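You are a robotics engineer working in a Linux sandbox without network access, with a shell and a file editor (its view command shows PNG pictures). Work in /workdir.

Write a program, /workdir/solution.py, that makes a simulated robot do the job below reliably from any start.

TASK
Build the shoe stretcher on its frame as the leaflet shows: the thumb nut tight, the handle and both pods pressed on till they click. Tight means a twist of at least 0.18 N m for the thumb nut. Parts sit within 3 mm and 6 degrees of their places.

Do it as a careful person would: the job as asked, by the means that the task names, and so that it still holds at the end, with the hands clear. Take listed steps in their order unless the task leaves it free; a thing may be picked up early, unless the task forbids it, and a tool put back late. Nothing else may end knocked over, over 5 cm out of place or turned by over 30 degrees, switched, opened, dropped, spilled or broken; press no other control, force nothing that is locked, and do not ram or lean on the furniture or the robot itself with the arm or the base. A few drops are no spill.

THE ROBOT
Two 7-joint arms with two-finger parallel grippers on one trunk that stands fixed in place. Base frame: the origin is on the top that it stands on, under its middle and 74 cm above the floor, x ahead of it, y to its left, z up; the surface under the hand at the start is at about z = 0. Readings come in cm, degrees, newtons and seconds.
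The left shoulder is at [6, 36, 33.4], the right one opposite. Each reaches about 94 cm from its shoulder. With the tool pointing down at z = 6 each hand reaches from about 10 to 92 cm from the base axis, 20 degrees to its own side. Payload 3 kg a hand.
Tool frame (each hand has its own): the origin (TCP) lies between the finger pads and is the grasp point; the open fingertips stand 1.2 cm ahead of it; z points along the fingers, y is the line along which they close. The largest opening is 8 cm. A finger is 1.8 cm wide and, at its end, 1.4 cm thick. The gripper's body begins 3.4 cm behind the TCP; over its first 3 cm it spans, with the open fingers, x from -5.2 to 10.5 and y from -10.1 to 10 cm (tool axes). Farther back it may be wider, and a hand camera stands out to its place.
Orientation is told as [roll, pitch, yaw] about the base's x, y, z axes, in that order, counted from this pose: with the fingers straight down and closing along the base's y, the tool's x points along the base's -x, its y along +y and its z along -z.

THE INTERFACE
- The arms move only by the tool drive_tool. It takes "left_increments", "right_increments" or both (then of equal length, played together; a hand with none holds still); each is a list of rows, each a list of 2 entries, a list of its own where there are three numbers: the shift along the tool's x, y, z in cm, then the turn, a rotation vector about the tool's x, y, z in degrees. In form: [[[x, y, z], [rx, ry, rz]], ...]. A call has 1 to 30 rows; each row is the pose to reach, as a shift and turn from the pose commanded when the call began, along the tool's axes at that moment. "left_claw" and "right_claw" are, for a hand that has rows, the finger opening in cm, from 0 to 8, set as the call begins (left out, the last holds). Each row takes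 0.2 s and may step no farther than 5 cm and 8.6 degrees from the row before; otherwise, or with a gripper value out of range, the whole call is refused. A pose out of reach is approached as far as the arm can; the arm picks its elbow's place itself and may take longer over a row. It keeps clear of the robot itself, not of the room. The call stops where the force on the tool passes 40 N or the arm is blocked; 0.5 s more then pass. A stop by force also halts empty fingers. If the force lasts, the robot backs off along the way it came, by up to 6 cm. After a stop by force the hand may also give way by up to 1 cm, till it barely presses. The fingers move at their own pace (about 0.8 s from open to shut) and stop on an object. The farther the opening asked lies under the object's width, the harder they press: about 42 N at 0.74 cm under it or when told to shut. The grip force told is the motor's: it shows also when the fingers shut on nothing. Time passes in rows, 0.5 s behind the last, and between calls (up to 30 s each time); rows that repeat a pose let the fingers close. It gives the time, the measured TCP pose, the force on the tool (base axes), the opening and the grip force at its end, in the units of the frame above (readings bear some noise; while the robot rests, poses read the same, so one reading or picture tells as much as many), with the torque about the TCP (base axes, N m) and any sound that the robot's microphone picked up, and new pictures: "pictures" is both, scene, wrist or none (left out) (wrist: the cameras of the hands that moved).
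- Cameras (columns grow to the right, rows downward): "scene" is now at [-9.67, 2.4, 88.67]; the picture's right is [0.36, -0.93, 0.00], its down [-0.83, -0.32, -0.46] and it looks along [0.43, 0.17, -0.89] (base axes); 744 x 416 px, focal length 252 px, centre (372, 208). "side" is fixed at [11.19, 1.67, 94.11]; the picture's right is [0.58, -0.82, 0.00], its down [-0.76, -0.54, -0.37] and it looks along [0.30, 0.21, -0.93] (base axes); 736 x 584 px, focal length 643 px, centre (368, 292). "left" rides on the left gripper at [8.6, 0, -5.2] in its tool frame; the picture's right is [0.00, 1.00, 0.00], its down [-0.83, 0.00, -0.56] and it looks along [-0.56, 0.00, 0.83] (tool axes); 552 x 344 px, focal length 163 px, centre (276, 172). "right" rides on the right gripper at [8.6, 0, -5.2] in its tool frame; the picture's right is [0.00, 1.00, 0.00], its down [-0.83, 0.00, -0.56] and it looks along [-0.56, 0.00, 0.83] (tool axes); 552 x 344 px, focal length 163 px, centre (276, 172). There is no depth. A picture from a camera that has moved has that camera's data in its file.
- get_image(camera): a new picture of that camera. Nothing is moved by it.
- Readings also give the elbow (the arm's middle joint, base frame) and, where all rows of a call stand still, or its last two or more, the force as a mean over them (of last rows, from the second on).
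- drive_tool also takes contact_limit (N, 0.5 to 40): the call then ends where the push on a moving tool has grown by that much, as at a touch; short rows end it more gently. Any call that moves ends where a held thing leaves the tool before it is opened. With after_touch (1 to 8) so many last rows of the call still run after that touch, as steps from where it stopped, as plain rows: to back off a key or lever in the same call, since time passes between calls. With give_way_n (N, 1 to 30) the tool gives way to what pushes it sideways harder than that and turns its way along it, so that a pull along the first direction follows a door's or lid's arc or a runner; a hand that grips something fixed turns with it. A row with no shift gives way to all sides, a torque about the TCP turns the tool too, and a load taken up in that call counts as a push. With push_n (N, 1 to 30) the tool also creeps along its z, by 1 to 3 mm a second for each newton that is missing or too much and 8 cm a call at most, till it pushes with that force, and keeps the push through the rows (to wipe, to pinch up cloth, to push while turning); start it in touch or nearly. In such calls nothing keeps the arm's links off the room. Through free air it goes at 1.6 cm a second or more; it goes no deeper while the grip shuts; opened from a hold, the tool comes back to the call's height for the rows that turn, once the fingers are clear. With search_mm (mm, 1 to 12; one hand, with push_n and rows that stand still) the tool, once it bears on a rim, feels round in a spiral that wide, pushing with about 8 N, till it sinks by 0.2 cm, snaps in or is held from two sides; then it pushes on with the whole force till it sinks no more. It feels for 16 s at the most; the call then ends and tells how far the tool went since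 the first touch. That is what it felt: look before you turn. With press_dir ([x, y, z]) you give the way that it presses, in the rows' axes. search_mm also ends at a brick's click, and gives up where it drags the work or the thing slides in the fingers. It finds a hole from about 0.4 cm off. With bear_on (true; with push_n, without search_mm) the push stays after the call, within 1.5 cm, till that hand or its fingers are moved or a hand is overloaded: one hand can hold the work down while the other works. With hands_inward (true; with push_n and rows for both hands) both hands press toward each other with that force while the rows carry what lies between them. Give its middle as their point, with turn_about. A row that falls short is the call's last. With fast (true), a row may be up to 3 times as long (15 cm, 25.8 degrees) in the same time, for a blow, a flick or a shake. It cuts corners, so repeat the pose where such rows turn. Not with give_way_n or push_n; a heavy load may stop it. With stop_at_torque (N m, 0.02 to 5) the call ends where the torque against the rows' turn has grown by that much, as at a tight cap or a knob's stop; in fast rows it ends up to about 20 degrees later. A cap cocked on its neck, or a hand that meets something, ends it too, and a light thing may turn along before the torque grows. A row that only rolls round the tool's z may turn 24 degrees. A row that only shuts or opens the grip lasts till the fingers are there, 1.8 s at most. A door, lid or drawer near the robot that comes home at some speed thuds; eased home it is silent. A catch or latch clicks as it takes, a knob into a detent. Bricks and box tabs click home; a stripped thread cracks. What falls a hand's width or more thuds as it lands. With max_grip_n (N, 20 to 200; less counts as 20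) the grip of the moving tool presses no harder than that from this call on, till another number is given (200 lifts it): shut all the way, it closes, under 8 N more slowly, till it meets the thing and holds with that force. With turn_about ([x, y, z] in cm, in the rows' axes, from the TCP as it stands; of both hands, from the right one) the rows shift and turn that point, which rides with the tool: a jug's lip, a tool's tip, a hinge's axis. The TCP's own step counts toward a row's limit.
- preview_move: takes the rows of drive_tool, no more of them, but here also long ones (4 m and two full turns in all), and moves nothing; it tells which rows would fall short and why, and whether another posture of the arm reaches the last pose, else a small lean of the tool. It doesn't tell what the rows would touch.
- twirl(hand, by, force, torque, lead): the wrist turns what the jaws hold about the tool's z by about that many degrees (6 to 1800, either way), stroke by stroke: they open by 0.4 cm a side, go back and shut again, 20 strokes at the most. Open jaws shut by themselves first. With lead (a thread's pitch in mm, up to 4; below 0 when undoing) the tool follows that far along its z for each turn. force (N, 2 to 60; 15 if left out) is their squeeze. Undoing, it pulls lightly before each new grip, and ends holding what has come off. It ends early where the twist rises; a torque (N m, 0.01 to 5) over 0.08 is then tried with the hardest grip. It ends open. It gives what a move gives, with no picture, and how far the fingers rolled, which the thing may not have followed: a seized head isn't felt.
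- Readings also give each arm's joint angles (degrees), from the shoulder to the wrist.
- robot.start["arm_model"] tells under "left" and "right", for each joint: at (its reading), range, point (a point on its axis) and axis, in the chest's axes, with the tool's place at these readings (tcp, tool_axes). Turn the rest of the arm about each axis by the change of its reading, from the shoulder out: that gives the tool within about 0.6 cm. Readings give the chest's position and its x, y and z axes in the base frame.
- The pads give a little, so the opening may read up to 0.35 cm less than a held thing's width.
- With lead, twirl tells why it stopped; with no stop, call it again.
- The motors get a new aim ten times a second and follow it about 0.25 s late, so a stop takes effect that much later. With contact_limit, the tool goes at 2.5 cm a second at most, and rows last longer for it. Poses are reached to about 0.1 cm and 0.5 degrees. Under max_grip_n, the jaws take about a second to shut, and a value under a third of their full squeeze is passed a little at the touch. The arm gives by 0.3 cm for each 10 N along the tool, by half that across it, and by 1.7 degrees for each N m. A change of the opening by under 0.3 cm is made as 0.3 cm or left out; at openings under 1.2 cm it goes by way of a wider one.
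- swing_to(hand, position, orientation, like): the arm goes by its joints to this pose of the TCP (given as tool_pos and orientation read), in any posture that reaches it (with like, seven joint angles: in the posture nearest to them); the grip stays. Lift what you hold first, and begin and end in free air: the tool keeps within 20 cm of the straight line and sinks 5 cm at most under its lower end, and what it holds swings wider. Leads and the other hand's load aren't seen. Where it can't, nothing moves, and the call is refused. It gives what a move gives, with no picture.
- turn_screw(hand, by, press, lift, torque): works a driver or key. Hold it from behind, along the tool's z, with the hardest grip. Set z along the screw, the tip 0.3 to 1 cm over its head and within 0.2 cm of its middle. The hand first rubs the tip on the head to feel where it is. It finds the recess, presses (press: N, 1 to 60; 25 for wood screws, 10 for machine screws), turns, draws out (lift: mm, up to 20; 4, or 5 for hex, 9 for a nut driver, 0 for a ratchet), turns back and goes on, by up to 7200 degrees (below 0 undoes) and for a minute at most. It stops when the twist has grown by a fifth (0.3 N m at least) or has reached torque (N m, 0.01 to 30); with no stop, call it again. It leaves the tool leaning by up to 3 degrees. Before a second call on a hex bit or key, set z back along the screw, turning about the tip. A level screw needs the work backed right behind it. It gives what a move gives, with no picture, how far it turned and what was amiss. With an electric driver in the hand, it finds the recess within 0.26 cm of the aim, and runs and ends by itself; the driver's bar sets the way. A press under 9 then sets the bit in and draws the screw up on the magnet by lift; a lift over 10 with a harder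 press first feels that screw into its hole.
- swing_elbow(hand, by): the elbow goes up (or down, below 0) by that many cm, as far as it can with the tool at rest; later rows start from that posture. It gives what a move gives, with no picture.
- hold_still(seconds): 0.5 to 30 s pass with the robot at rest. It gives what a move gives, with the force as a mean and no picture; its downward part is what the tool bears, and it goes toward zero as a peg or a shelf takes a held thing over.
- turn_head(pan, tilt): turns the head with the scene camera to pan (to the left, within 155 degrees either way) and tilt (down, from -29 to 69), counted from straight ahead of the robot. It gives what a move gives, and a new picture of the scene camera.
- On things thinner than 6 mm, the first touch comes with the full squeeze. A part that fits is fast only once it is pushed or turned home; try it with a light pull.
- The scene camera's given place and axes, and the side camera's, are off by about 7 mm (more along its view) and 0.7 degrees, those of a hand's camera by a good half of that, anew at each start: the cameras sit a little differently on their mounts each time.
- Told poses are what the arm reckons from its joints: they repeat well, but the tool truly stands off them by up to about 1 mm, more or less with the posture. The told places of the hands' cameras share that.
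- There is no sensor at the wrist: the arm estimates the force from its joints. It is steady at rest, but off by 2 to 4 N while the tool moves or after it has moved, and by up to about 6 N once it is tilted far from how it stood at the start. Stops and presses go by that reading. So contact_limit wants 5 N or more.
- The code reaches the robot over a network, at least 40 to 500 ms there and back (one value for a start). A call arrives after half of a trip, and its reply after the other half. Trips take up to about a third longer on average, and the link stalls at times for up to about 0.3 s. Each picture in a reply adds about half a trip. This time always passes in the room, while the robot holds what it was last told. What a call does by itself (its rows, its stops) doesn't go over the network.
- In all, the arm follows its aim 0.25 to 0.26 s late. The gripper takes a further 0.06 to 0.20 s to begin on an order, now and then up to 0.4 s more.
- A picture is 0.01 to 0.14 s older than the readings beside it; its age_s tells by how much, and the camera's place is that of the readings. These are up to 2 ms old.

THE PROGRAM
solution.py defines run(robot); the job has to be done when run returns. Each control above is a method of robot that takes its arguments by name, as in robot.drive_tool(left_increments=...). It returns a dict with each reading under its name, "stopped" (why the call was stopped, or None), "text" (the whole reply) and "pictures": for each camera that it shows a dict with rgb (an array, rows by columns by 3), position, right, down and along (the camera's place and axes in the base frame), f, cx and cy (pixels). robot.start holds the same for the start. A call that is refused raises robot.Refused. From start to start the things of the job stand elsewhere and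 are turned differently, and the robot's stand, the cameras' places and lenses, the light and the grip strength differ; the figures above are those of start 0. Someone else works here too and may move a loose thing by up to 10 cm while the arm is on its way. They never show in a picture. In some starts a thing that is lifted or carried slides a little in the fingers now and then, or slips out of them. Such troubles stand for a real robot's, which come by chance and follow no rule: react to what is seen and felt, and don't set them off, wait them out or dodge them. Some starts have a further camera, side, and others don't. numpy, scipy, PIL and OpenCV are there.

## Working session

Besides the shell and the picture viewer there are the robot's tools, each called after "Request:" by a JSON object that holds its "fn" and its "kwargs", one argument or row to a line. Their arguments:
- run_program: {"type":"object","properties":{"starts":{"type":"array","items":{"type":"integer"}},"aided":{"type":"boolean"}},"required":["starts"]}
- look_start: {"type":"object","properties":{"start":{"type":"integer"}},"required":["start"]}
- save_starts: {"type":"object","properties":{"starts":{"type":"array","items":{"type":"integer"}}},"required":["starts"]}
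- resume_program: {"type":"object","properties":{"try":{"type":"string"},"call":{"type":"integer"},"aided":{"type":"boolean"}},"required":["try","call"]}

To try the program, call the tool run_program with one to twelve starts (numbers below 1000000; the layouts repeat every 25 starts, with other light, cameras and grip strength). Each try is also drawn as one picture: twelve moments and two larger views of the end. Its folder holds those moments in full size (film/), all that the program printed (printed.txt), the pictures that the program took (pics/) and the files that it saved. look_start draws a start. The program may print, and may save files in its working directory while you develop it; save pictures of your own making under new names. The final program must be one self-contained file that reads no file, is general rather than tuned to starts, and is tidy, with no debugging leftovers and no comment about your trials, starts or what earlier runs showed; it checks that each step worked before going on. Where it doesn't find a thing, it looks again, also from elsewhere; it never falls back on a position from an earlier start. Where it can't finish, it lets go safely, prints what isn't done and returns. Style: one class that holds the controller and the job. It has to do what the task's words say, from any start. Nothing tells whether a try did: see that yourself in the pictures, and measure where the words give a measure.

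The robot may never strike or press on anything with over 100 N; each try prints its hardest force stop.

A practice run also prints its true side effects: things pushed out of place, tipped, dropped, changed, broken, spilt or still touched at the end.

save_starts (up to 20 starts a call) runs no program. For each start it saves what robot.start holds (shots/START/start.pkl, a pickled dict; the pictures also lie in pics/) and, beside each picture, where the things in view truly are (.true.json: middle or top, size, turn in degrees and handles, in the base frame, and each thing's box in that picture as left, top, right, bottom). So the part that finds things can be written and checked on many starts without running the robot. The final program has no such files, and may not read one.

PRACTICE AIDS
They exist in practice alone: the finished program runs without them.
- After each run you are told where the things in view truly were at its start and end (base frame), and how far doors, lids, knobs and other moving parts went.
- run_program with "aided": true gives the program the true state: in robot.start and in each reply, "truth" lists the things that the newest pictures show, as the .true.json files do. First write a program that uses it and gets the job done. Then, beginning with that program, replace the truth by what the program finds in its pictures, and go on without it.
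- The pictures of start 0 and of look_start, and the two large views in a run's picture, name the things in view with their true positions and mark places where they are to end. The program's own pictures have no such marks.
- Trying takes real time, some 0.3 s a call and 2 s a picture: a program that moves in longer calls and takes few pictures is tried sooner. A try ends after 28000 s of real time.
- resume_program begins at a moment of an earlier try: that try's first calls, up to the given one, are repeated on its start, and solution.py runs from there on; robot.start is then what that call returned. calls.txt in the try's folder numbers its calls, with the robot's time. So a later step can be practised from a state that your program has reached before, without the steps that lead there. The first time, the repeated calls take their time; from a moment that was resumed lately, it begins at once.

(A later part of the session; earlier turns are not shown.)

```bash
cd /workdir; cat src/g_see.py src/e_parts.py
```

```text
# ---------------------------------------------------------------- telling where the parts are

FOUND = 1.7
STILL_THERE = 1.3
LOOKALIKE_TURNS = {"frame": (180,), "heel": (90, 180, 270), "yoke": range(60, 360, 60), "handle": (180,),
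                   **{name: range(30, 360, 30) for name in SOCKETS}}
FACING_BONUS = {"nut": 0.32, **dict.fromkeys(CLICKING, 0.08)}


def covers_of(world, name, point):
    """The triangles of the other things near a point."""
    return np.concatenate([NOTHING] + [carry(T, SHAPES[other].triangles) for other, T in world.items() if other != name
                                       and norm(carry(T, SHAPES[other].centre) - point) < SHAPES[other].radius + 14])


def best_views(views, point, count=4):
    ranked = sorted(views, key=lambda view: -worth(view, point))[:count]
    return [view for view in ranked if worth(view, point) > 0] or ranked[:1]


def merit(shape, T, views, covers):
    """How well the pictures show a thing at a pose: over FOUND where it is there, 3 at the very most."""
    return support(shape, T, views, covers) + np.sum(likeness(shape, T[None], views))


def stance_near(name, T):
    """The way of standing or lying that is like T, or None."""
    for stance, turned in product(PARTS[name].stances, T @ PARTS[name].alike):
        up = turned[:3, :3] @ stance[2, :3]
        if up[2] > np.cos(np.radians(11)) and abs(turned[2, 3] - stance[2, 3]) < 0.4:
            return at_height(levelled(turned, up, UP), stance[2, 3])
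    return None


def filled(world, name, margin):
    """A function that tells which points lie under the table top, or inside or within a margin of the things but one."""
    heights = cv2.dilate(relief({other: T for other, T in world.items() if other != name}).heights, disc(margin))
    return lambda points: points[..., 2] < heights[cells(points)] - 0.3


def sighting(name, candidates, views, world, loyalty=0.1):
    """The best fit from candidate poses, and its merit. The winner is also tried turned round, as it may look alike.

    A usual stance is likelier than any other, and so, by loyalty, is the way round that the part was seen before. A hub, bore
    or peg that faces the camera fits nearly as well when taken to face away, but not the other way round, so that is favoured.
    """
    shape, taken = SHAPES[name], filled(world, name, 0)

    def fitted(T):
        centre = carry(T, shape.centre)
        near, covers = best_views(views, centre), covers_of(world, name, centre)
        standing = stance_near(name, T) if name in PARTS else T
        spread = (1, 1, 0.5, 15, 15, 20) if standing is None else (1, 1, 0.03, 0.5, 0.5, 20)
        T = refine(shape, T if standing is None else standing, near, covers, spread, (0.5, 0.3, 0.2, 0.15))
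        facing = np.mean([max(unit(view.camera[:3, 3] - centre) @ T[:3, 0], 0) for view in near])
        score = merit(shape, T, near, covers) - 0.1 * (standing is None) + FACING_BONUS.get(name, 0) * facing
        if name in world and T[:3, 0] @ world[name][:3, 0] < -0.2:
            score -= loyalty
        if name in PARTS and not engaged(name, {**world, name: T}):
            score -= 2 * max(taken(carry(T, shape.hull)).mean() - 0.12, 0)
        return score, T

    best = max(map(fitted, candidates), key=lambda fit: fit[0])
    centre = carry(best[1], shape.centre)
    turns = [pose(centre, yaw=yaw) @ pose(-centre) @ best[1] for yaw in LOOKALIKE_TURNS.get(name, ())]
    if name == "nut":
        turns.append(best[1] @ pose((-0.44, 0, 0), yaw=180))
    return max([best, *map(fitted, turns)], key=lambda fit: fit[0])


def stance_groups(name, seen_before, loose):
    """The ways that a thing may stand, in groups that are each searched for. A loose search also looks on top of things."""
    if name not in PARTS:
        return [UPRIGHT]
    groups = [PARTS[name].stances]
    if seen_before or loose or SHAPES[name].radius < 2.2:
        groups += [[T] for T in FALLEN[name].poses]
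    return [np.array([raised(T, z) for T in group for z in ((0, 0, 1.5, 3, 4.5) if loose else (0,))]) for group in groups]


def best_in(name, groups, views, area, world, loose, rng, hints=(), loyalty=0.1):
    """The best fit of a thing in an area, and its merit."""
    taken = filled(world, name, 0.5)
    candidates = [T for group in groups for T in guesses(SHAPES[name], group, views, area, taken, loose, rng)]
    return sighting(name, [*hints, *candidates], views, world, loyalty)


def still_there(name, world, view, margin, rng):
    """The pose of a part in a close picture; None if it doesn't show where it was, or shows better by a margin elsewhere.

    A rod fits about as well when slid along itself, so it takes more to shift the spindle.
    """
    T, shape = world[name], SHAPES[name]
    centre = carry(T, shape.centre)
    score, seen = sighting(name, [T], [view], world, margin - 0.05)
    groups = [T[None]] + stance_groups(name, False, 0) * int(shape.radius < 2.2)
    rival, other = best_in(name, groups, [view], (centre - 7, centre + 7), world, 0, rng, loyalty=margin - 0.05)
    if rival > score + 0.1 * (name == "spindle") and norm(carry(other, shape.centre) - centre) < 0.6:
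        score, seen = rival, other
    return seen if score > max(STILL_THERE, rival - margin) else None


def on_holder(name, world):
    stance = stance_near(name, world[name]) if name in HOLDERS and not engaged(name, world) else None
    return stance is not None and abs(stance[2, 3] - PARTS[name].stances[0][2, 3]) < 0.1


def holders_under(name, T):
    """The poses that a part's holder may have; the wheel and the handle would lie on it either way round."""
    turns = (0, 180) if name in ("wheel", "handle") else (0,)
    return [pose((*T[:2, 3], 0), yaw=heading(T) + turn) @ pose((-HOLDERS[name][1], 0, 0)) for turn in turns]


def mates(name, world):
    """The other parts that lie on the holder of a part."""
    return [other for other in HOLDERS if name in HOLDERS and other != name and other in world
            and HOLDERS[other][0] == HOLDERS[name][0] and on_holder(other, world)]


def nearest_seat(name, T, frame):
    """The seat of a part; a round part keeps the spin that it has at T."""
    seats = frame @ PARTS[name].seat @ PARTS[name].alike
    seat = min(seats, key=lambda seat: apart(seat, T)[1])
    return seat if len(seats) == 1 else shifted(levelled(T, T[:3, 0], seat[:3, 0]), seat[:3, 3] - T[:3, 3])


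def way_of(name, world):
    return world["frame"][:3, :3] @ PARTS[name].way


def lag(name, T, seat, way):
    """How far the leading point of a part at T still is from its seat."""
    return (carry(seat, PARTS[name].lead) - carry(T, PARTS[name].lead)) @ way


def engaged(name, world):
    """Whether a part is on its pins or in its hole, however far."""
    item, T, way = PARTS[name], world[name], way_of(name, world)
    seat = nearest_seat(name, T, world["frame"])
    miss = carry(seat, item.lead) - carry(T, item.lead)
    return -0.5 < miss @ way < item.gate and norm(np.cross(miss, way)) < 0.4 and apart(T, seat)[1] < 15


def assembly_seen(world, mounted, view):
    """The pose of the frame in one picture, told by the frame and all that is mounted on it, if enough of them shows."""
    things = [(SHAPES[name], world[name], covers_of(world, name, carry(world[name], SHAPES[name].centre)))
              for name in ("frame", *mounted)]
    found = joined([match(shape, T, view, covers, 0.25) for shape, T, covers in things])
    trust = np.clip((found.length * found.sure).sum() / 120, 0.1, 1)
    return correction(things, [view], trust * np.repeat([0.1, 0.2], 3), (0.25, 0.15, 0.15), view.tool) @ world["frame"]


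def best_fit(name, starts, view, world, spread, pivot):
    """The support and the pose of the best fit of a part to one picture. The first of the starts is the likeliest."""
    shape, covers = SHAPES[name], covers_of(world, name, starts[0][:3, 3])
    fits = [refine(shape, start, [view], covers, spread, (0.4, 0.3, 0.2, 0.15, 0.15), pivot) for start in starts]
    scores = [support(shape, fit, [view], covers) - 0.08 * bool(k) for k, fit in enumerate(fits)]
    return max(scores), fits[np.argmax(scores)]


def held_seen(name, T, world, view):
    """The support and the pose of a held part that may have slid or tipped since it was at T. A rod's slide doesn't show."""
    slides = (0,) if name == "spindle" else (0, 0.4, -0.4, 0.8)
    changes = [pose((0, 0, slide)) for slide in slides]
    changes += [pose(pitch=7 * side) for side in (-1, 1) if SHAPES[name].radius > 2.2]
    changes += [pose((0.3 * side, 0, 0)) for side in (-1, 1) if name in HALVES]
    starts = [view.tool @ change @ inv(view.tool) @ T for change in changes]
    return best_fit(name, starts, view, world, (0.08, 0.05, 0.02 + max(slides) / 4, 1.5, 4, 1.5), view.tool)


def seated_seen(name, seat, world, view):
    """The support and the pose of a part that should be on its seat, or on the way there. The spindle may ride on a collar."""
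    way, fork = way_of(name, world), world["frame"] @ pose((FORKS[0], 0, 3.8))
    starts = [shifted(seat, -way * gap) for gap in np.arange(0, PARTS[name].gate + 0.2, 0.45)]
    starts += [fork @ pose((slide, 0, 0), pitch=-9) @ inv(fork) @ seat for slide in (-0.4, 0.4) if name == "spindle"]
    lead = pose(carry(seat, PARTS[name].lead))
    return best_fit(name, starts, view, world, np.r_[0.05 + 0.25 * np.abs(way), 1.5, 1.5, 1.5], lead)

# ---------------------------------------------------------------- how the parts are held and where they go

def grips(point, width, slack, yaw=0, leans=(0,), rolls=(0,), cost=0, firm=True, proud=0):
    """Tool poses in a part's axes, with the camera on either side; a leaning tool keeps its lowest corner as high.

    Only a firm grip serves for mounting. With the part on its seat, the fingers may reach by proud into the assembly.
    """
    found = []
    for lean, roll, flip in product(leans, rolls, (np.eye(4), FLIP)):
        lift = 0.9 * np.sin(np.radians(abs(lean))) - 1.2 * (1 - np.cos(np.radians(lean)))
        tool = pose(np.add(point, (0, 0, lift)), yaw=yaw) @ pose(roll=roll) @ pose(pitch=lean) @ DOWN @ flip
        found.append(Record(tool=tool, holds=inv(tool), width=width, opening=min(width + slack, 8), firm=firm, proud=proud,
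                            play=0.05 + 0.05 * width if firm else 0.7, cost=cost + abs(lean) / 12 + abs(roll) / 8))
    return found


def spins(step, ends=(0,)):
    return [pose(roll=roll, yaw=yaw) for roll in range(0, 360, step) for yaw in ends]


def part(seat, lead, gate, entry, press, grips, stances, alike=UPRIGHT, way=(0, 0, -1), drop=0, lax=0.9):
    """Seat and way are in the frame's axes; the rest is in the part's own.

    lead: the point that meets a pin or a hole first, at gate before the seat; it has to go in by entry.
    press: the point to press on. drop: how far over its seat it is let go. lax: the angle that it may be off.
    """
    return Record(seat=seat, lead=np.array(lead, float), gate=gate, entry=entry, press=np.array(press, float), grips=grips,
                  stances=np.array(stances), alike=np.array(alike), way=np.array(way, float), drop=drop, lax=lax)


GATE_GAP = 0.35
RUN_UP = 0.6
LEANS = (0, -15, 15, -30, 30, -45, 45)
HALVES = ("left half", "right half")
CLICKING = ("handle", *SOCKETS)


def half_part(side):
    """Only deep grips hold a toe half. They leave no room for a finger at the seat, so it slides down the last of the way."""
    holds = []
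    for x, y, z, width, cost in ((1.2, 1.95, 2, 3.55, 0), (2.8, 1.8, 1.7, 3.35, 1), (-3.6, 1.5, 2.3, 3, 0)):
        holds += grips((x, side * y, z), width, 2, leans=LEANS[:3], cost=cost, firm=x > 0, proud=0.1)
        holds += grips((x, side * y, z), width, 2, leans=LEANS[3:], cost=cost + 1, firm=False)
    return part(pose((6.36, side * 0.42, 1.4)), (-4.44, side * 1.18, 0), 4.9, 0.6, (-6.1, side * 1.3, 4.4), holds, UPRIGHT, drop=2.9)


def pod_part(name, side):
    holds = [grip for cost, proud in ((-1, 0.36), (1, 0.52))
             for grip in grips((-1.15, 0, 0.55), 1.5, 1.3, leans=(-12, -16), cost=cost, proud=proud)]
    holds += grips((-0.3, 0, 0.58), 1.5, 1.1, leans=LEANS, firm=False)
    for yaw in range(15, 180, 15):
        holds += grips((-0.15, 0, 0.58), 2, 1.1, yaw, LEANS, cost=3, firm=False)
    seat = pose(np.add((6.36, side * 0.42, 1.67), SOCKETS[name]), pitch=90)
    return part(seat, (1.16, 0, 0), 0.9, 0.5, (-1.14, 0, 0), holds, [pose((0, 0, 0.8))], spins(10), lax=4)


NUT_ON_TABLE = pose((0, 0, 0.7), pitch=90)
NUT_GRIPS = (grips((0, 0, 1.5), 2.4, 1.2) + grips((0, 0, 1.4), 2.4, 1, leans=LEANS, cost=0.5, firm=False)
             + grips((0, 0, 1.85), 2.4, 1, leans=(0, -10, 10, -20, 20, -30, 30), cost=2, firm=False))
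SPINDLE_GRIPS = (grips((0.6, 0, 0.62), 0.7, 1.8, proud=3) + grips((4.3, 0, 0.95), 1.5, 1.4, leans=LEANS, cost=1)
                 + grips((0.3, 0, 0.62), 0.7, 1.6, leans=LEANS, cost=1) + grips((-2.6, 0, 0.62), 0.7, 1.6, leans=LEANS, cost=5))
HEEL_GRIPS = (grips((1.2, 0, 3.2), 5.3, 2.2, leans=LEANS[:5]) + grips((1.2, 0, 4.2), 5.1, 2.2, leans=LEANS[:5], cost=1)
              + grips((0.3, 0, 4.2), 5.1, 2.2, 90, LEANS[:5], cost=1, firm=False))
YOKE_GRIPS = (grips((-1.2, 0, 0.8), 4.5, 1.5, leans=LEANS[:3], proud=0.3) + grips((0, 0, 0.85), 3.8, 0.9, 90, cost=1, proud=0.4)
              + grips((-1.2, 0, 0.45), 4.5, 1.2, leans=LEANS[:3], rolls=(-10, 10), firm=False)
              + [grip for x, y, width, yaw in ((-1.2, 0, 4.5, 0), (0, 0, 3.8, 90), (-0.68, -0.33, 4.5, -33), (-0.68, 0.33, 4.5, 33))
                 for lean in LEANS[:5] for grip in grips((x, y, 1.11), width, 1.2, yaw, [lean], cost=4 + abs(3 * y), firm=not (lean or y))])
WHEEL_GRIPS = grips((0, 0, 0.5), 3.6, 1.6, leans=LEANS[:3])
HANDLE_GRIPS = (grips((-0.6, 0, 0.82), 2.3, 1.4, leans=LEANS) + grips((-1.85, 0, 0.3), 2.3, 1.4, leans=LEANS, cost=0.5)
                + grips((0, 0, 0.82), 4.6, 1.2, 90, LEANS, firm=False))

PARTS = {
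    "left half": half_part(1),
    "right half": half_part(-1),
    "spindle": part(pose((-6.53, 0, 3.8)), (4.26, 0, 0), 1.8, 1.1, (1, 0, 0), SPINDLE_GRIPS,
                    [pose((0, 0, 2.65)), pose((0, 0, 0.75), pitch=-2.4)], spins(15), lax=0.6),
    "heel": part(pose((-7.33, 0, 1.4)), (0.05, 0, 0), 4.2, 0.6, (0.05, 0, 4.4), HEEL_GRIPS, UPRIGHT),
    "yoke": part(pose((3.06, 0, 5.95)), (0, 0, -0.15), 1.1, 0.55, (-0.6, 0, 0.15), YOKE_GRIPS,
                 [pose((0, 0, 1.75)), pose((0, 0, 0.15))], drop=0.45, lax=1.5),
    "nut": part(pose((4.12, 0, 6.8), pitch=90), (0.7, 0, 0), 0.8, 0.2, (-0.7, 0, 0),
                [Record(**{**vars(grip), "tool": inv(NUT_ON_TABLE) @ grip.tool, "holds": grip.holds @ NUT_ON_TABLE}) for grip in NUT_GRIPS],
                [NUT_ON_TABLE], spins(15), lax=1.5),
    "wheel": part(pose((-12.38, 0, 3.8)), (0, 0, 0), 3.2, 0.7, (-0.7, 0, 1.3), WHEEL_GRIPS,
                  [pose((0, 0, 3.4)), pose((0, 0, 1.92))], spins(15, (0, 180)), (1, 0, 0), lax=1.5),
    "handle": part(pose((-15.8, 0, 3.8)), (2.33, 0, 0), 1.4, 0.7, (-2.31, 0, 0), HANDLE_GRIPS,
                   [pose((0, 0, 2.58)), pose((0, 0, 1.23))], spins(10), (1, 0, 0), lax=1.5),
    "white pod": pod_part("white pod", 1),
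    "blue pod": pod_part("blue pod", -1),
}
ORDER = list(PARTS)
HOLDERS = {"spindle": ("rest", 0), "handle": ("rest", -13.75), "yoke": ("board", 0), "wheel": ("board", -6.4)}


def fallen(name, turns, *pinches):
    """How a part may lie after a fall (roll and pitch), and how to pinch it then (a point, an axis and the width there).

    A part that can't be set right in one go is first turned into the first of these poses.
    """
    poses = [pose(roll=roll, pitch=pitch) for roll, pitch in turns]
    return Record(poses=[raised(T, -carry(T, SHAPES[name].hull)[:, 2].min()) for T in poses], pinches=pinches)


FALLEN = {
    **{name: fallen(name, [(0, -90), (90 * side, 0), (-128 * side, 7)], ((1.5, 1.85 * side, 1.3), 1, 3.6),
                    ((0.8, 1.7 * side, 1.65), 2, 3.3), ((2.8, 1.6 * side, 1.4), 2, 2.8)) for name, side in zip(HALVES, (1, -1))},
    "spindle": fallen("spindle", [], ((0.6, 0, 0), 1, 0.7)),
    "heel": fallen("heel", [(0, 90), (95, -4), (-95, -4), (180, 0)], ((1, 0, 2.2), 1, 5.3), ((0.2, 0, 2.2), 0, 5.3), ((0.5, 0, 2.2), 2, 4.4)),
    "yoke": fallen("yoke", [], ((-1.2, 0, 0), 1, 4.5), ((0, 0, 0), 0, 3.8)),
    "nut": fallen("nut", [(0, 0), (0, 46), (0, -90)], ((-0.2, 0, 0), 1, 2.4)),
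    "wheel": fallen("wheel", [(0, 90)], ((0, 0, 0), 1, 3.7)),
    "handle": fallen("handle", [(0, 90)], ((0, 0, 0), 1, 2.3)),
    **{name: fallen(name, [(0, -48), (0, -80)], ((-0.3, 0, 0), 1, 1.5)) for name in SOCKETS},
}
```

```bash
cd /workdir; cat src/f_plan.py
```

```text
# ---------------------------------------------------------------- keeping clear

CELL = 0.25
SPOTS = np.mgrid[-15:95:CELL, -70:115:CELL].transpose(1, 2, 0)
MAST = np.float32(100 * (norm(SPOTS - (1.6, 0.8), axis=2) < 5))
TRUNK = np.maximum(MAST, 42 * (norm(np.abs(SPOTS - (6, 0)) - (0, 36), axis=2) < 7.8))
HOME = {"left": (15, -20, 0, 135, 0, 65, -45), "right": (-15, -20, 0, 135, 0, 65, -45)}
PARKED = {"left": (-25, -33, -30, 142, -17, 68, -45), "right": (-42, -31, 13, 144, 8, 66, -33)}
NO_LOAD = np.zeros((0, 3))

HAND = np.concatenate([skin(faces(rings)[0], 0.9)[0] for rings in (
    box(-2.2, 2.2, -10.2, 10.2, -4.4, -3.4), box(-3.2, 3.2, -10.2, 10.2, -10, -4.4), box(-5.2, -3.2, -1.6, 1.6, -9, -4.4),
    box(3.2, 7.2, -1.6, 1.6, -9, -5), box(7.2, 10.5, -1.6, 1.6, -8, -4.2), lathe([(4.6, -20), (4.6, -10)]))]
    + [np.linspace((x, -y, z), (x, y, z), 17) for x, y, z in
       ((-2.2, 10.2, -3.4), (2.2, 10.2, -3.4), (-3.2, 10.2, -4.4), (3.2, 10.2, -4.4), (-5.2, 1.6, -4.4), (10.5, 1.6, -4.2))])
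FINGERS = np.concatenate([np.r_[skin(faces(rings)[0], 0.35)[0], rings[0]] for rings in fingers(0)])


def finger_points(opening):
    return FINGERS + np.outer(np.repeat([-0.5, 0.5], len(FINGERS) // 2), (0, opening, 0))


def cells(points):
    index = np.clip(np.round((points[..., :2] - SPOTS[0, 0]) / CELL).astype(int), 0, np.subtract(SPOTS.shape[:2], 1))
    return index[..., 0], index[..., 1]


def relief(things, heights=0):
    """A map of heights with some things on it."""
    heights = np.zeros(SPOTS.shape[:2], np.float32) + np.float32(heights)
    for name, T in things.items():
        points = carry(T, SHAPES[name].cloud)
        np.maximum.at(heights, cells(points), np.float32(points[:, 2]))
    return Record(heights=heights, grown={}, for_arm=cv2.dilate(np.maximum(heights, MAST), disc(6)))


def terrain(world, without=()):
    """The relief of the things, of the leaflet and the wall behind the frame and of the work places on both sides."""
    along, across = carry(inv(world["frame"]), np.insert(SPOTS, 2, 0, axis=2))[..., :2].transpose(2, 0, 1)
    leaflets = np.clip(1.4 * (across - 17.7), 0, 27) * (across > 18.2) * ((np.abs(along + 2.2) < 21.5) | (along > 31) | (along < -44))
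    leaflets[across > 38] = 100
    neighbours = np.select([along < -56, along < -45, along > 29.5], [7, 1.5, 2.4], 0)
    for name in PARTS.keys() & world.keys():
        centre = carry(world[name], SHAPES[name].centre)
        if neighbours[cells(centre + np.outer((-1, 1), (0, SHAPES[name].radius, 0)))].any():
            neighbours[norm(SPOTS - centre[:2], axis=2) < SHAPES[name].radius + 2] = 0
    return relief({name: T for name, T in world.items() if name not in without}, np.maximum(leaflets, neighbours))


def disc(radius):
    reach = int(radius / CELL)
    return np.uint8(np.hypot(*np.mgrid[-reach:reach + 1, -reach:reach + 1]) <= reach + 0.3)


def clearances(ground, poses, points, aside):
    """For each pose, how high each of some points that ride with it stays over all that lies within aside of it."""
    if aside not in ground.grown:
        ground.grown[aside] = np.maximum(cv2.dilate(ground.heights, disc(aside)), TRUNK)
    points = carry(poses, points)
    return points[..., 2] - ground.grown[aside][cells(points)]


def headroom(ground, poses, points, aside):
    return clearances(ground, poses, points, aside).min(1)


def cramp(arm, ground, tools, width, opening, allowance=0):
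    """A cost for how tightly the hand fits at each tool pose, infinite where it doesn't, and for mishaps at like poses."""
    cost = np.full(len(tools), np.inf)
    wrist = norm(tools[:, :2, 3] - 25 * tools[:, :2, 2] - arm.base, axis=1)
    rows = np.flatnonzero((tools[:, 2, 2] < -0.15) & (wrist > 24) & (wrist < 79))
    rows = rows[tools[rows, 2, 3] - 3.4 * tools[rows, 2, 2] > 10 * np.abs(tools[rows, 2, 1])]
    tips = np.r_[finger_points(width), finger_points(opening)]
    for price, finger_gap, hand_gap in ((6, 0, 0.25), (3, 0.25, 0.5), (1, 0.25, 1), (0, 0.5, 1.5)):
        rows = rows[headroom(ground, tools[rows], HAND, hand_gap) > 0.15 + hand_gap / 2]
        rows = rows[headroom(ground, tools[rows], tips, finger_gap * (not allowance)) > 0.04 - allowance]
        cost[rows] = price + 8 * np.abs(tools[rows, 2, 1]) + np.maximum(0, np.abs(wrist[rows] - 52) - 22) / 2
    for T in arm.mishaps:
        cost += 3 * np.exp(-(norm(tools[:, :3, 3] - T[:3, 3], axis=1) / 3) ** 2 - (turns_between(T[None], tools)[0] / 25) ** 2)
    return cost


def leeway(arm, ground, joints):
    """For rows of joint angles, about how many cm the arm is from its limits, from itself and from the room."""
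    column, limb = arm_balls(arm, joints)
    own = norm(column[:, :, None] - limb[:, None], axis=3) - COLUMN_RADII[:, None] - LIMB_RADII
    room = limb[:, :9, 2] - LIMB_RADII[:9] - ground.for_arm[cells(limb[:, :9])] - 1.5
    limits = np.minimum(joints - arm.low, arm.high - joints) / 4 - 0.4
    return np.minimum.reduce([own.min((1, 2)), room.min(1), limits.min(1)])


def follow(arm, ground, joints, path):
    """For each posture, the least leeway while the tool follows a path (below zero where it can't) and the last angles."""
    least, joints = np.full(len(joints), 3.0), joints.copy()
    for tool in path:
        rows = np.flatnonzero(least > -1)
        if not len(rows):
            break
        joints[rows], there = inverse(arm, tool, joints[rows], 4)
        least[rows] = np.where(there, np.minimum(least[rows], leeway(arm, ground, joints[rows])), -9)
    return least, joints


def ways(ground, A, B, opening, load=NO_LOAD):
    """Paths from over A to over B that stay as low as the hand and its load allow, the plainest first."""
    yaw = (heading(B @ pose(yaw=90)) - heading(A @ pose(yaw=90)) + 180) % 360 - 180
    tilt = step_of(inv(A) @ pose(yaw=-yaw) @ B)[3:]
    shift = B[:3, 3] - A[:3, 3]
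    points = np.r_[HAND, finger_points(opening), load]
    for turn_at, turn in product((None, 0.5, 1, 0), [yaw] + [yaw - np.copysign(360, yaw)] * int(abs(yaw) > 30)):
        corners = np.array([(0, 0), (1, 1)] if turn_at is None else [(0, 0), (turn_at, 0), (turn_at, 1), (1, 1)], float)
        steps = (np.diff(corners, axis=0) * (norm(shift) / 3, (abs(turn) + norm(tilt)) / 8)).max(1)
        marks = np.r_[0, np.cumsum(steps + 1e-6)]
        at = np.linspace(0, marks[-1], 2 * int(np.ceil(marks[-1])) + 1)
        moved, turned = (np.interp(at, marks, share)[:, None] for share in corners.T)
        path = np.tile(A, (len(at), 1, 1))
        path[:, :3, :3] = (Rotation.from_euler("z", turned * turn, degrees=True).as_matrix() @ A[:3, :3]
                           @ Rotation.from_rotvec(turned * tilt, degrees=True).as_matrix())
        path[:, :3, 3] += moved * shift
        needed = path[:, 2, 3] + np.maximum(0, 0.9 - headroom(ground, path, points, 1.25))
        gaps = np.abs(np.subtract.outer(np.arange(len(at)), np.arange(len(at))))
        path[:, 2, 3] = (needed - 1.2 * np.maximum(gaps - 2, 0)).max(1)
        if path[:, 2, 3].max() < max(A[2, 3], B[2, 3], 25) + 1:
            yield list(path[::2])


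def through(*poses):
    """Rows along straight lines through poses, the first left out."""
    return [row for A, B in zip(poses, poses[1:]) for row in line(A, B, 4.5, 8.4)]


def backed(tool, distance=4.5):
    return tool @ pose((0, 0, -distance))


def way_out(arm, ground, tool, load=NO_LOAD):
    """Rows from a tool pose up into free air, away from the shoulder and the mast where these are near."""
    outward = np.r_[tool[:2, 3] - arm.base, 0]
    top = shifted(at_height(tool, max(tool[2, 3], 25)), unit(outward) * max(0, 38 - norm(outward)))
    top[0, 3] = max(top[0, 3], 32)
    return through(tool, *next(ways(ground, tool, top, 8, load), []), top)


def lookouts(ground, place, yaws):
    """Tool poses from which the camera sees a place well: from over it, and from higher up and farther back."""
    tools = np.array([tool_pose((*place[:2], max(place[2] + 11, 15) + back / 2), yaw=yaw) @ pose((2 + back, 0, 0))
                      for back, yaw in product((0, 10), yaws)])
    return shifted(tools, np.outer(np.clip(2 - headroom(ground, tools, HAND, 1.5), 0, 15), UP))


def arrivals(arm, ground, goal, ahead, hint):
    """Postures in free air that suit going down to a goal and on from there, and how much leeway each of them leaves."""
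    joints = np.r_[postures(arm, goal), hint]
    coming, tops = follow(arm, ground, joints, [goal, *way_out(arm, ground, goal)])
    least = np.minimum(coming, follow(arm, ground, joints, ahead)[0]).clip(max=1.5)
    return tops[least > 0], least[least > 0]


def swings(arm, ground, joints, ends, leeways):
    """Rows of postures that lead through free air to one of the ends, in short steps; the best first."""
    def clear(before, after):
        sweep = np.linspace(before, after, 16)
        return headroom(ground, forward(arm, sweep)[0], HAND, 1.25).min() > 5 and leeway(arm, ground, sweep).min() > -0.5

    for via, end in product(([], [HOME[arm.hand]]), ends[np.argsort(norm(ends - joints, axis=1) / 300 - leeways)]):
        stops = np.array([joints, *via, end])
        if all(map(clear, stops, stops[1:])):
            yield np.concatenate([np.linspace(before, after, 2 + int(np.abs(after - before)[:6].max() / 45))[1:]
                                  for before, after in zip(stops, stops[1:])])


# ---------------------------------------------------------------- choosing a move

STAGING_COST = 4
SHOVING_COST = 6.5


def workable(arm, ground, moves, ways_of):
    """The best of some moves that the arm can make in one go, with its path and the postures that it may begin in."""
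    known, best, tried = {}, None, 0

    def usable(tool):
        key = tool.round(2).tobytes()
        if key not in known:
            joints = postures(arm, tool)
            least = follow(arm, ground, joints, [tool, backed(tool), *way_out(arm, ground, backed(tool))])[0]
            least *= headroom(ground, np.array([backed(tool, 2), backed(tool)]), HAND, 0.25).min() > 0.2
            known[key] = joints[least > 0.3], least[least > 0.3]
        return known[key]

    for move in sorted(moves, key=lambda move: move.cost):
        if move.cost == np.inf or len(known) > 70 or tried > 14 or (best and move.cost > best.cost - 0.5):
            break
        if len(usable(move.take)[0]) and len(usable(move.put)[0]):
            tried += 1
            for way in ways_of(move):
                move.path = through(move.take, *way, move.put, backed(move.put)) + way_out(arm, ground, backed(move.put))
                joints, least = usable(move.take)
                least = np.minimum(least, follow(arm, ground, joints, move.path)[0])
                if least.max() > 0.3:
                    move.cost += 4 * max(0, 1.2 - least.max())
                    move.arm, move.postures = arm, joints[least > 0.3]
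                    best = move if not best or move.cost < best.cost else best
                    break
    return best


def carrying(ground, name, run_in):
    """Gives the ways of a move that lifts a part; run_in leads to its last pose."""
    def ways_of(move):
        before = shifted(move.put, -run_in)
        return ([*way, before] for way in ways(ground, move.take, before, move.grip.width, carry(move.grip.holds, SHAPES[name].hull)))

    return ways_of


def placing_move(arm, name, world, ends, run_in, kind):
    """Takes a part by one of its grips and brings it to one of the poses ends."""
    item, ground, mounting, moves = PARTS[name], terrain(world, [name]), kind == "mount", []
    for grip in item.grips:
        if grip.firm or not mounting:
            takes, puts = world[name] @ item.alike @ grip.tool, ends @ grip.tool
            take_costs = cramp(arm, ground, takes, grip.width, grip.opening)
            if np.isfinite(take_costs).any():
                put_costs = cramp(arm, ground, puts, grip.width, grip.width + 0.8, grip.proud * mounting)
                costs = grip.cost + take_costs[:, None] + put_costs + turns_between(takes, puts) / 90
                moves += [Record(kind=kind, cost=costs[i, j], grip=grip, take=takes[i], put=puts[j], end=ends[j])
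                          for i, j in np.argwhere(np.isfinite(costs))]
    return workable(arm, ground, moves, carrying(ground, name, run_in))


def seat_of(name, world):
    return world["frame"] @ PARTS[name].seat


def cheapest(moves, good_enough):
    """The best of some moves, or the first that is good enough; they are worked out only as far as needed."""
    best = None
    for move in filter(None, moves):
        best = move if not best or move.cost < best.cost else best
        if best.cost < good_enough:
            break
    return best


def mounting_move(arms, name, world):
    item = PARTS[name]
    ends = raised(seat_of(name, world), item.drop) @ item.alike
    run_in = way_of(name, world) * (item.gate + GATE_GAP + RUN_UP - item.drop)
    return cheapest((placing_move(arm, name, world, ends, run_in, "mount") for arm in arms), 2.5)


def roomy_spots(arm, name, world):
    """Places on the table to put a part down, the roomiest near by first."""
    heights = np.maximum(terrain(world, [name]).heights, TRUNK)
    heights[np.abs(SPOTS[..., 1] - world["frame"][1, 3]) > 34] += 1
    low, high = (cv2.distanceTransform(np.uint8(heights < top), cv2.DIST_L2, 5) * CELL for top in (0.1, 4.5))
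    merit = (np.minimum(low - SHAPES[name].radius, 5) + np.minimum(high, 14) / 2 - norm(SPOTS - world[name][:2, 3], axis=2) / 12
             - np.maximum(np.abs(norm(SPOTS - arm.base, axis=2) - 50) - 18, 0) / 2 - np.maximum(18 - SPOTS[..., 0], 0))
    for _ in range(3):
        spot = SPOTS.reshape(-1, 2)[merit.argmax()]
        yield np.r_[spot, 0]
        merit[norm(SPOTS - spot, axis=2) < 12] = -99


def staging_move(arm, arms, name, world, later):
    """A move to a roomy place from which the part can be mounted in the later world; its cost counts both."""
    stance = shifted(PARTS[name].stances[-1], -SHAPES[name].centre * (1, 1, 0))
    for spot in roomy_spots(arm, name, world):
        ends = np.array([pose(spot, yaw=yaw) @ stance for yaw in range(0, 360, 20)])
        while len(ends) and (move := placing_move(arm, name, world, ends, -2 * UP, "stage")):
            if then := mounting_move(arms, name, {**later, name: move.end}):
                move.cost += then.cost + STAGING_COST
                return move
            ends = ends[[apart(end, move.end)[1] > 50 for end in ends]]
    return None


def lean_from(name, T, stance):
    """The angle by which a part leans out of a stance, and the direction that would be up in it."""
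    ups = PARTS[name].alike[:, :3, :3] @ stance[2, :3] @ T[:3, :3].T
    return np.degrees(np.arccos(ups[:, 2].max().clip(-1, 1))), ups[ups[:, 2].argmax()]


def toppled(name, T):
    return lean_from(name, T, PARTS[name].stances[-1])[0] > 20


def release(name, holds, stance):
    """The cost and the pose, over the origin, in which to let go of a held part so that it settles into a stance."""
    shape, best = SHAPES[name], (np.inf, None)
    height = carry(stance, shape.centre)[2]
    for lean in range(-75, 76, 5):
        end = tool_pose((0, 0, 0), pitch=lean) @ holds
        tilt, up = lean_from(name, end, stance)
        if tilt < (33 if height < 3 else 8):
            end, tilt = (levelled(end, up, UP), 0) if tilt < 8 else (end, tilt)
            end = shifted(end, -carry(end, shape.centre))
            tool = end @ inv(holds)
            end = raised(end, -np.r_[carry(end, shape.hull), carry(tool, HAND) - 0.4, carry(tool, FINGERS) - 0.1][:, 2].min())
            cost = (tilt + 40 * max(carry(end, shape.centre)[2] - height, 0)) / 4 + abs(lean) / 45
            best = min(best, (cost, end), key=lambda option: option[0])
    return best


def pinches(name, T):
    """Grips that serve to set a fallen part right. The fingers close level, which turns the part square to them."""
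    spun, alone = T @ PARTS[name].alike, relief({name: T})
    goals = [PARTS[name].stances[-1]] + [stance for stance in FALLEN[name].poses[:1] if lean_from(name, T, stance)[0] > 45]
    for point, axis, width in FALLEN[name].pinches:
        slopes = np.abs(spun[:, 2, axis])
        for lying in spun[slopes < min(slopes.min() + 0.1, 0.75)][:12]:
            across, centre = lying[:3, axis], carry(lying, point)
            squared = levelled(lying @ pose(point), across, unit(across * (1, 1, 0))) @ pose(np.negative(point))
            opening = min(width + 1.4 + 4 * abs(across[2]), 8)
            for lean, yaw, lift in product(range(-50, 51, 10), (-90, 90), (0, 0.35, 0.7, 1)):
                tool = tool_pose(centre + lift * UP, pitch=lean, yaw=np.degrees(np.arctan2(across[1], across[0])) + yaw)
                if headroom(alone, tool[None], np.r_[HAND, finger_points(opening)], 0)[0] > 0:
                    for detour, goal in enumerate(goals):
                        cost, end = release(name, inv(tool) @ squared, goal)
                        if cost < 15:
                            yield Record(tool=inv(T) @ tool, holds=inv(tool) @ squared, width=width, opening=opening, play=0.7,
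                                         end=end, detour=detour, cost=cost + 10 * detour + 2 * lift + 6 * abs(across[2]))


def righting_move(arm, arms, name, world, grips):
    """Turns a part that has fallen over back into its stance, or into a pose from which it can be got up."""
    T, ground = world[name], terrain(world, [name])
    costs = np.array([grip.cost + cramp(arm, ground, (T @ grip.tool)[None], grip.width, grip.opening)[0] / 3 for grip in grips])

    def moves_to(spot):
        for i in np.argsort(costs)[:40]:
            take, ends = T @ grips[i].tool, np.array([pose(spot, yaw=yaw) @ grips[i].end for yaw in range(0, 360, 30)])
            puts = ends @ inv(grips[i].holds)
            totals = costs[i] + cramp(arm, ground, puts, grips[i].width, grips[i].width + 1.2) / 3 + turns_between(take[None], puts)[0] / 90
            yield from (Record(kind="right", cost=cost, grip=grips[i], take=take, put=put, end=end) for cost, put, end in zip(totals, puts, ends))

    for moves in map(list, map(moves_to, roomy_spots(arm, name, world))):
        while move := workable(arm, ground, moves, carrying(ground, name, -2 * UP)):
            if not move.grip.detour or raising_move(arms, name, {**world, name: move.end}):
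                return move
            moves = [other for other in moves if apart(other.end, move.end)[1] > 50]
    return None


def prods(name, T, bearing):
    """Tool poses with the fingertips just behind a part, and their grips. Spread fingers keep it from turning."""
    shape, alone = SHAPES[name], relief({name: T})
    hull, (way, aside, _) = carry(T, shape.hull), pose(yaw=bearing)[:3, :3].T
    length, breadth, height = np.ptp(hull @ np.c_[way, aside, UP], axis=0)
    spread = min(0.35 * breadth, 5)
    for (opening, yaw), lean, share, offset in product(((spread, 0), (spread, 180), *product([0], range(0, 360, 90))), LEANS,
                                                       (0.1, 0.55) if height > 2.5 else (0,), (0, -0.7, 0.7)):
        tool, tips = tool_pose(carry(T, shape.centre) + offset * aside, pitch=lean, yaw=bearing + yaw) @ pose((0, 0, -1)), finger_points(opening)
        tool = raised(tool, 0.1 + hull[:, 2].min() + share * height - carry(tool, tips)[:, 2].min())
        row = shifted(tool, -np.outer(np.arange(shape.radius + 5, 0, -0.25), way))
        if first := np.argmax(headroom(alone, row, tips, 0.5) < 0.05):
            cost = abs(lean) / 20 + 2 * share + 4 * abs(offset) + min(length / breadth, 4) + (0 if opening else shape.radius / 2)
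            yield row[first - 1], Record(tool=inv(T) @ row[first - 1], opening=opening, cost=cost)


def taking_costs(arms, ground, T, slides, grips, alike):
    """How hard it is to get hold of a part after each of some slides."""
    costs = np.full(len(slides), np.inf)
    for grip, arm in product(sorted(grips, key=lambda grip: grip.cost), arms):
        tools = T @ alike @ grip.tool
        for tool in tools[(tools[:, 2, 2] < -0.5) & (np.abs(tools[:, 2, 1]) < 0.19)]:
            if len(rows := np.flatnonzero(costs > grip.cost + 2)):
                costs[rows] = np.minimum(costs[rows], grip.cost + cramp(arm, ground, shifted(tool, slides[rows]), grip.width, grip.opening))
    return costs


def slidable(ground, name, T, slides):
    """After which slides a part no more than grazes other things, beyond what it seems to do now."""
    sunk = (clearances(ground, shifted(T, np.r_[np.zeros((1, 3)), slides]), SHAPES[name].hull, 0) < -0.2).mean(1)
    return sunk[1:] < sunk[0] + 0.03


def distances_to_room(ground, name, T):
    """For slides of up to 30 cm each way, how far a part then still is from open ground, going round things."""
    slides = np.mgrid[-30:31, -30:31, 0:1].reshape(3, -1).T
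    free = slidable(ground, name, T, slides).reshape(61, 61)
    far = np.float32(99 * (headroom(ground, shifted(T, slides), SHAPES[name].hull[::4], 6) < -0.5)).reshape(61, 61)
    for _ in range(50):
        far = np.where(free, np.minimum(far, cv2.erode(far, None) + 1), 99)
    return far


def shoving_move(arms, name, world, grips, alike):
    """Slides a part that lies on the table to where one of some grips can take it, or else part of the way to open ground.

    At a cost, small loose parts are swept along.
    """
    shape, T, moves = SHAPES[name], world[name], {arm.hand: [] for arm in arms}
    small = [other for other in ("nut", *SOCKETS) if other != name and other in world and not engaged(other, world)]
    whole, ground, swept = terrain(world), terrain(world, [name]), terrain(world, [name, *small])
    far = distances_to_room(swept, name, T)
    for bearing in range(0, 360, 15) if carry(T, shape.hull)[:, 2].min() < 0.65 else ():
        slides = np.outer(np.arange(1, 25), pose(yaw=bearing)[:3, 0])
        slides = slides[:np.cumprod(slidable(swept, name, T, slides)).sum()]
        starts = [(cramp(arm, whole, take[None], grip.opening, grip.opening)[0], arm, take, grip)
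                  for (take, grip), arm in product(prods(name, T, bearing) if len(slides) > 2 else (), arms)]
        starts = [start for start in starts if start[0] < np.inf]
        if not starts:
            continue
        goals = taking_costs(arms, ground, T, slides, grips, alike) + 3 * (headroom(ground, shifted(T, slides), shape.hull, 1.25) < -0.5)
        left = far[tuple(np.round(slides[1:-1, :2] + 30).astype(int).T)]
        goals = np.minimum(np.max([goals[:-2], goals[1:-1], goals[2:]], 0), np.where(left < far[30, 30] - 1.5, 14 + left, np.inf))
        goals += np.arange(len(goals)) / 3 + 8 * (1 - np.cumprod(slidable(ground, name, T, slides))[2:])
        for tight, arm, take, grip in starts if goals.min() < np.inf else ():
            path = shifted(take, slides[:goals.argmin() + 3])
            tights = np.maximum.accumulate(cramp(arm, swept, path, grip.opening, grip.opening).clip(min=tight))[2:]
            costs = SHOVING_COST + grip.cost + goals[:len(tights)] + tights
            k = costs.argmin()
            near = [other for other in small if norm((path[:k + 3] - world[other])[:, :2, 3], axis=1).min() < 2 * shape.radius + 3]
            moves[arm.hand].append(Record(kind="shove", cost=costs[k], grip=grip, take=take, put=path[k + 2],
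                                          end=shifted(T, slides[k + 1]), near=near))
    return cheapest((workable(arm, swept, moves[arm.hand], lambda move: [[]]) for arm in arms), 0)


def lifting_move(arms, name, world, stuck=False):
    """Mounts a part, or first puts it down somewhere better. A part that is stuck on the frame goes back to the table."""
    def moves():
        yield None if stuck else mounting_move(arms, name, world)
        yield from (staging_move(arm, arms, name, world, world) for arm in arms)

    return cheapest(moves(), STAGING_COST + 3)


def raising_move(arms, name, world):
    """Gets a fallen part up: by one of its usual grips if the hand can lie that low, else by setting it right."""
    grips = list(pinches(name, world[name]))
    return lifting_move(arms, name, world) or cheapest((righting_move(arm, arms, name, world, grips) for arm in arms), 0)


def next_move(arms, name, world, stuck=False):
    """The next thing to do with a part: lift it, get it up or, where the hand has too little room for that, shove it."""
    if toppled(name, world[name]):
        return raising_move(arms, name, world) or shoving_move(arms, name, world, list(pinches(name, world[name]))[::3], UPRIGHT)
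    best = lifting_move(arms, name, world, stuck)
    if best and best.cost < SHOVING_COST + 6:
        return best
    shove = shoving_move(arms, name, world, PARTS[name].grips, PARTS[name].alike)
    if best and shove:
        then = lifting_move(arms, name, {**world, name: shove.end})
        return shove if then and then.cost + shove.cost < best.cost + 3 else best
    return best or shove


def early_move(arms, name, world):
    """A move that gets a part out of a place that the parts before it would wall in, if it lies in one."""
    later = {**world, **{other: seat_of(other, world) for other in ORDER[:ORDER.index(name)]}}
    late = next_move(arms, name, later)
    if late and late.cost < 2.5 * STAGING_COST:
        return None
    early = cheapest((staging_move(arm, arms, name, world, later) for arm in arms), 2.5 * STAGING_COST)
    if not early and not late:
        return shoving_move(arms, name, world, PARTS[name].grips, PARTS[name].alike)
    return early if early and (not late or early.cost < late.cost - 2) else None
```

```bash
cd /workdir; ls dev | tr '\n' ' '; echo; cat dev/head.py; cat dev/tail.py; ls runs | tail -40 | tr '\n' ' '
```

```text
ba.py base.py db.pk dig.sh ed.py ex2.py g_half.py g_lathe.py g_rest.py g_toe.py geo.py gfit.py half3.pk head.py layouts.py lg.sh lib.py lint.py m.py mock.py mockall.sh ms.sh rect.py t_alike.py t_asm.py t_at.py t_cal.py t_col.py t_dbg.py t_dbg2.py t_dbg3.py t_drop.py t_drop1.py t_fall.py t_find.py t_fing.py t_fit.py t_flip.py t_guess.py t_guess2.py t_guess3.py t_held.py t_held2.py t_hover.py t_ik.py t_kin.py t_map.py t_margin.py t_near.py t_nut.py t_plan.py t_pod.py t_rest.py t_right.py t_shove.py t_slide.py t_still.py t_which.py tail.py toe.pk toe2.pk tri.py v_at.py v_look.py v_raw.py v_true.py x_drop.py x_grip.py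 x_noise.py x_park.py x_search.py 
exec(open('/workdir/dev/t_plan.py').read().split("if __name__")[0])
def show(m): return m and '%s %s c%.1f take %s %s put %s %s o%.1f'%(m.arm.hand,m.kind,m.cost,m.take[:3,3],ori(m.take),m.put[:3,3],ori(m.put),m.grip.opening)
def world_at(run,n): return [l for l in pickle.load(open('/workdir/runs/%s/looks.pkl'%run,'rb')) if l['n']>=n][0]['world']


# ======================= development tail (never in the final file)
import pickle as _pk, time as _tm, traceback as _tb, builtins as _bi
np.set_printoptions(precision=2, suppress=True, linewidth=220)
_TN = {'left toe half':'left half','right toe half':'right half','heel block':'heel','cone spindle':'spindle','knurled wheel':'wheel','yoke plate':'yoke','thumb nut':'nut','stretcher handle':'handle','white bunion pod':'white pod','blue bunion pod':'blue pod','stretcher frame':'frame','spindle rest':'rest','fittings board':'board'}
_D = Record(n=0, clock=0, truth={}, f=None, looks=[], me=None, texts=[])
def _log(*a):
    if _D.f is None: _D.f = open('log.txt', 'w')
    _bi.print('%3d %5.0f' % (_D.n, _D.clock), *a, file=_D.f, flush=True)
def print(*a):
    _log('!!', *a)
    if a[0].startswith(('Stopped', 'Not done', 'The shoe')) or 'DROP' in a[0] or 'slipped' in a[0]: _bi.print(_D.n, a[0].replace('Trying again: ', ''))
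def _ori(T): return ','.join('%d' % round(x) for x in Rotation.from_matrix((T @ DOWN)[:3, :3]).as_euler('xyz', degrees=True))
def _tr(name):
    t = _D.truth.get(name)
    return '' if not t else 'TRUE@%d %s' % (t[0], ' '.join(str(v) for k, v in t[1].items() if k in ('centre', 'yaw', 'tilt')))
class _Robot:
    def __init__(s, r): s.r = r; s.start = r.start; s.Refused = r.Refused
    def __getattr__(s, k):
        def f(**kw):
            _D.n += 1
            try: l = getattr(s.r, k)(**kw)
            except s.Refused as e: _log(k, 'REFUSED', str(e)[:200]); raise
            T = l.get('truth') or []
            for t in (T['things'] if isinstance(T, dict) else T):
                if t['name'] in _TN: _D.truth[_TN[t['name']]] = (_D.n, t)
            if 'left_tool_pos' in l:
                _D.clock = l['clock']
                extra = {a: str(v)[:150] for a, v in l.items() if not (a.startswith(('left_', 'right_', 'chest', 'head', 'stopped in')) or a in ('text', 'pictures', 'truth', 'clock', 'stopped', 'stops so far') or 'joints allow' in a)}
                h = kw.get('hand') or ('right' if 'right_increments' in kw else 'left')
                o = {a: (len(v) if 'incr' in a else np.round(v, 1).tolist() if not isinstance(v, str) else v) for a, v in kw.items() if a not in ('hand', 'position', 'orientation', 'like')}
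                _log('  .', h[0].upper(), k[:5], ' '.join('%s=%s' % (a.replace(h + '_', '')[:4], v) for a, v in o.items()), '>', l[h + '_tool_pos'], l[h + '_orientation'], 'F', l[h + '_ft_force'], 'o', l[h + '_opening'], 'q', ' '.join('%d' % x for x in l[h + '_joint angles']), 'STOP ' + l['stopped'][:90] if l['stopped'] else '', extra or '')
                _D.texts.append((_D.n, l['text']))
            return l
        return f
def _wrap(name, after):
    own = hasattr(Fitter, name)
    old = getattr(Fitter, name) if own else globals()[name]
    def new(*a, **k):
        t = _tm.process_time(); r = old(*a, **k); after(r, _tm.process_time() - t, *a, **k); return r
    setattr(Fitter, name, new) if own else globals().__setitem__(name, new)
def _mv(r, t, chain, name, *a): _log('PLAN', name, r and '%s c%.1f take %s %s put %s %s w%.1f n%d' % (r.arm.hand + ' ' + r.kind, r.cost, r.take[:3, 3], _ori(r.take), r.put[:3, 3], _ori(r.put), r.grip.opening, len(r.path)), '%.1fs' % t)
_wrap('next_move', _mv); _wrap('early_move', _mv)
_wrap('sighting', lambda r, t, name, c, v, w, *a: _log('SEE', name, '%.2f' % r[0], carry(r[1], SHAPES[name].centre), 'hd %.0f up %s' % (heading(r[1]), r[1][2, :3]), len(v), _tr(name)))
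_wrap('look', lambda r, t, me: _D.looks.append(dict(n=_D.n, tool=r.tool, opening=me.opening, mount=me.arm.mount, hand=me.arm.hand, world=dict(me.world), held=me.held and dict(vars(me.held)), truth={k: v[1] for k, v in _D.truth.items() if v[0] == _D.n})))
def _meas(r, t, me):
    T, seat = r; n = me.held.name; way = way_of(n, me.world); L = PARTS[n].lead; miss = carry(seat, L) - carry(T, L)
    fr = carry(seat, L) - carry(nearest_seat(n, T, me.world['frame']), L)
    _log('MEAS', n, 's%.2f' % me.held.support, 'slid', step_of(me.held.pose @ me.held.grip.tool).round(2), 'miss', miss, step_of(seat @ inv(T))[3:].round(1), 'fr', fr, 'c', carry(T, SHAPES[n].centre), _tr(n))
_wrap('measure', _meas)
_wrap('seated_seen', lambda r, t, name, seat, w, v: _log('SEAT', name, 's%.2f' % r[0], 'off', carry(r[1], PARTS[name].lead) - carry(seat, PARTS[name].lead), step_of(r[1] @ inv(seat))[3:].round(1), _tr(name)))
_run = run
def run(robot):
    try: (_main if '_main' in globals() else _run)(_Robot(robot))
    except Exception: _log(_tb.format_exc()); _bi.print(_tb.format_exc()[-120:])
    finally:
        _log('END cpu %.0f' % _tm.process_time()); _pk.dump(_D.looks, open('looks.pkl', 'wb')); _pk.dump(_D.texts, open('texts.pkl', 'wb'))
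035_start324 036_start326 036_start343 036_start347 037_start412 037_start413 037_start414 037_start415 037_start416 037_start417 037_start418 037_start419 037_start420 037_start421 037_start423 037_start424 038_start400 038_start401 038_start402 038_start403 038_start404 038_start405 038_start406 038_start407 038_start408 038_start409 038_start410 038_start424 039_start403 039_start409 039_start511 039_start512 039_start513 039_start514 039_start515 039_start516 039_start517 039_start518 039_start519 039_start520 
```

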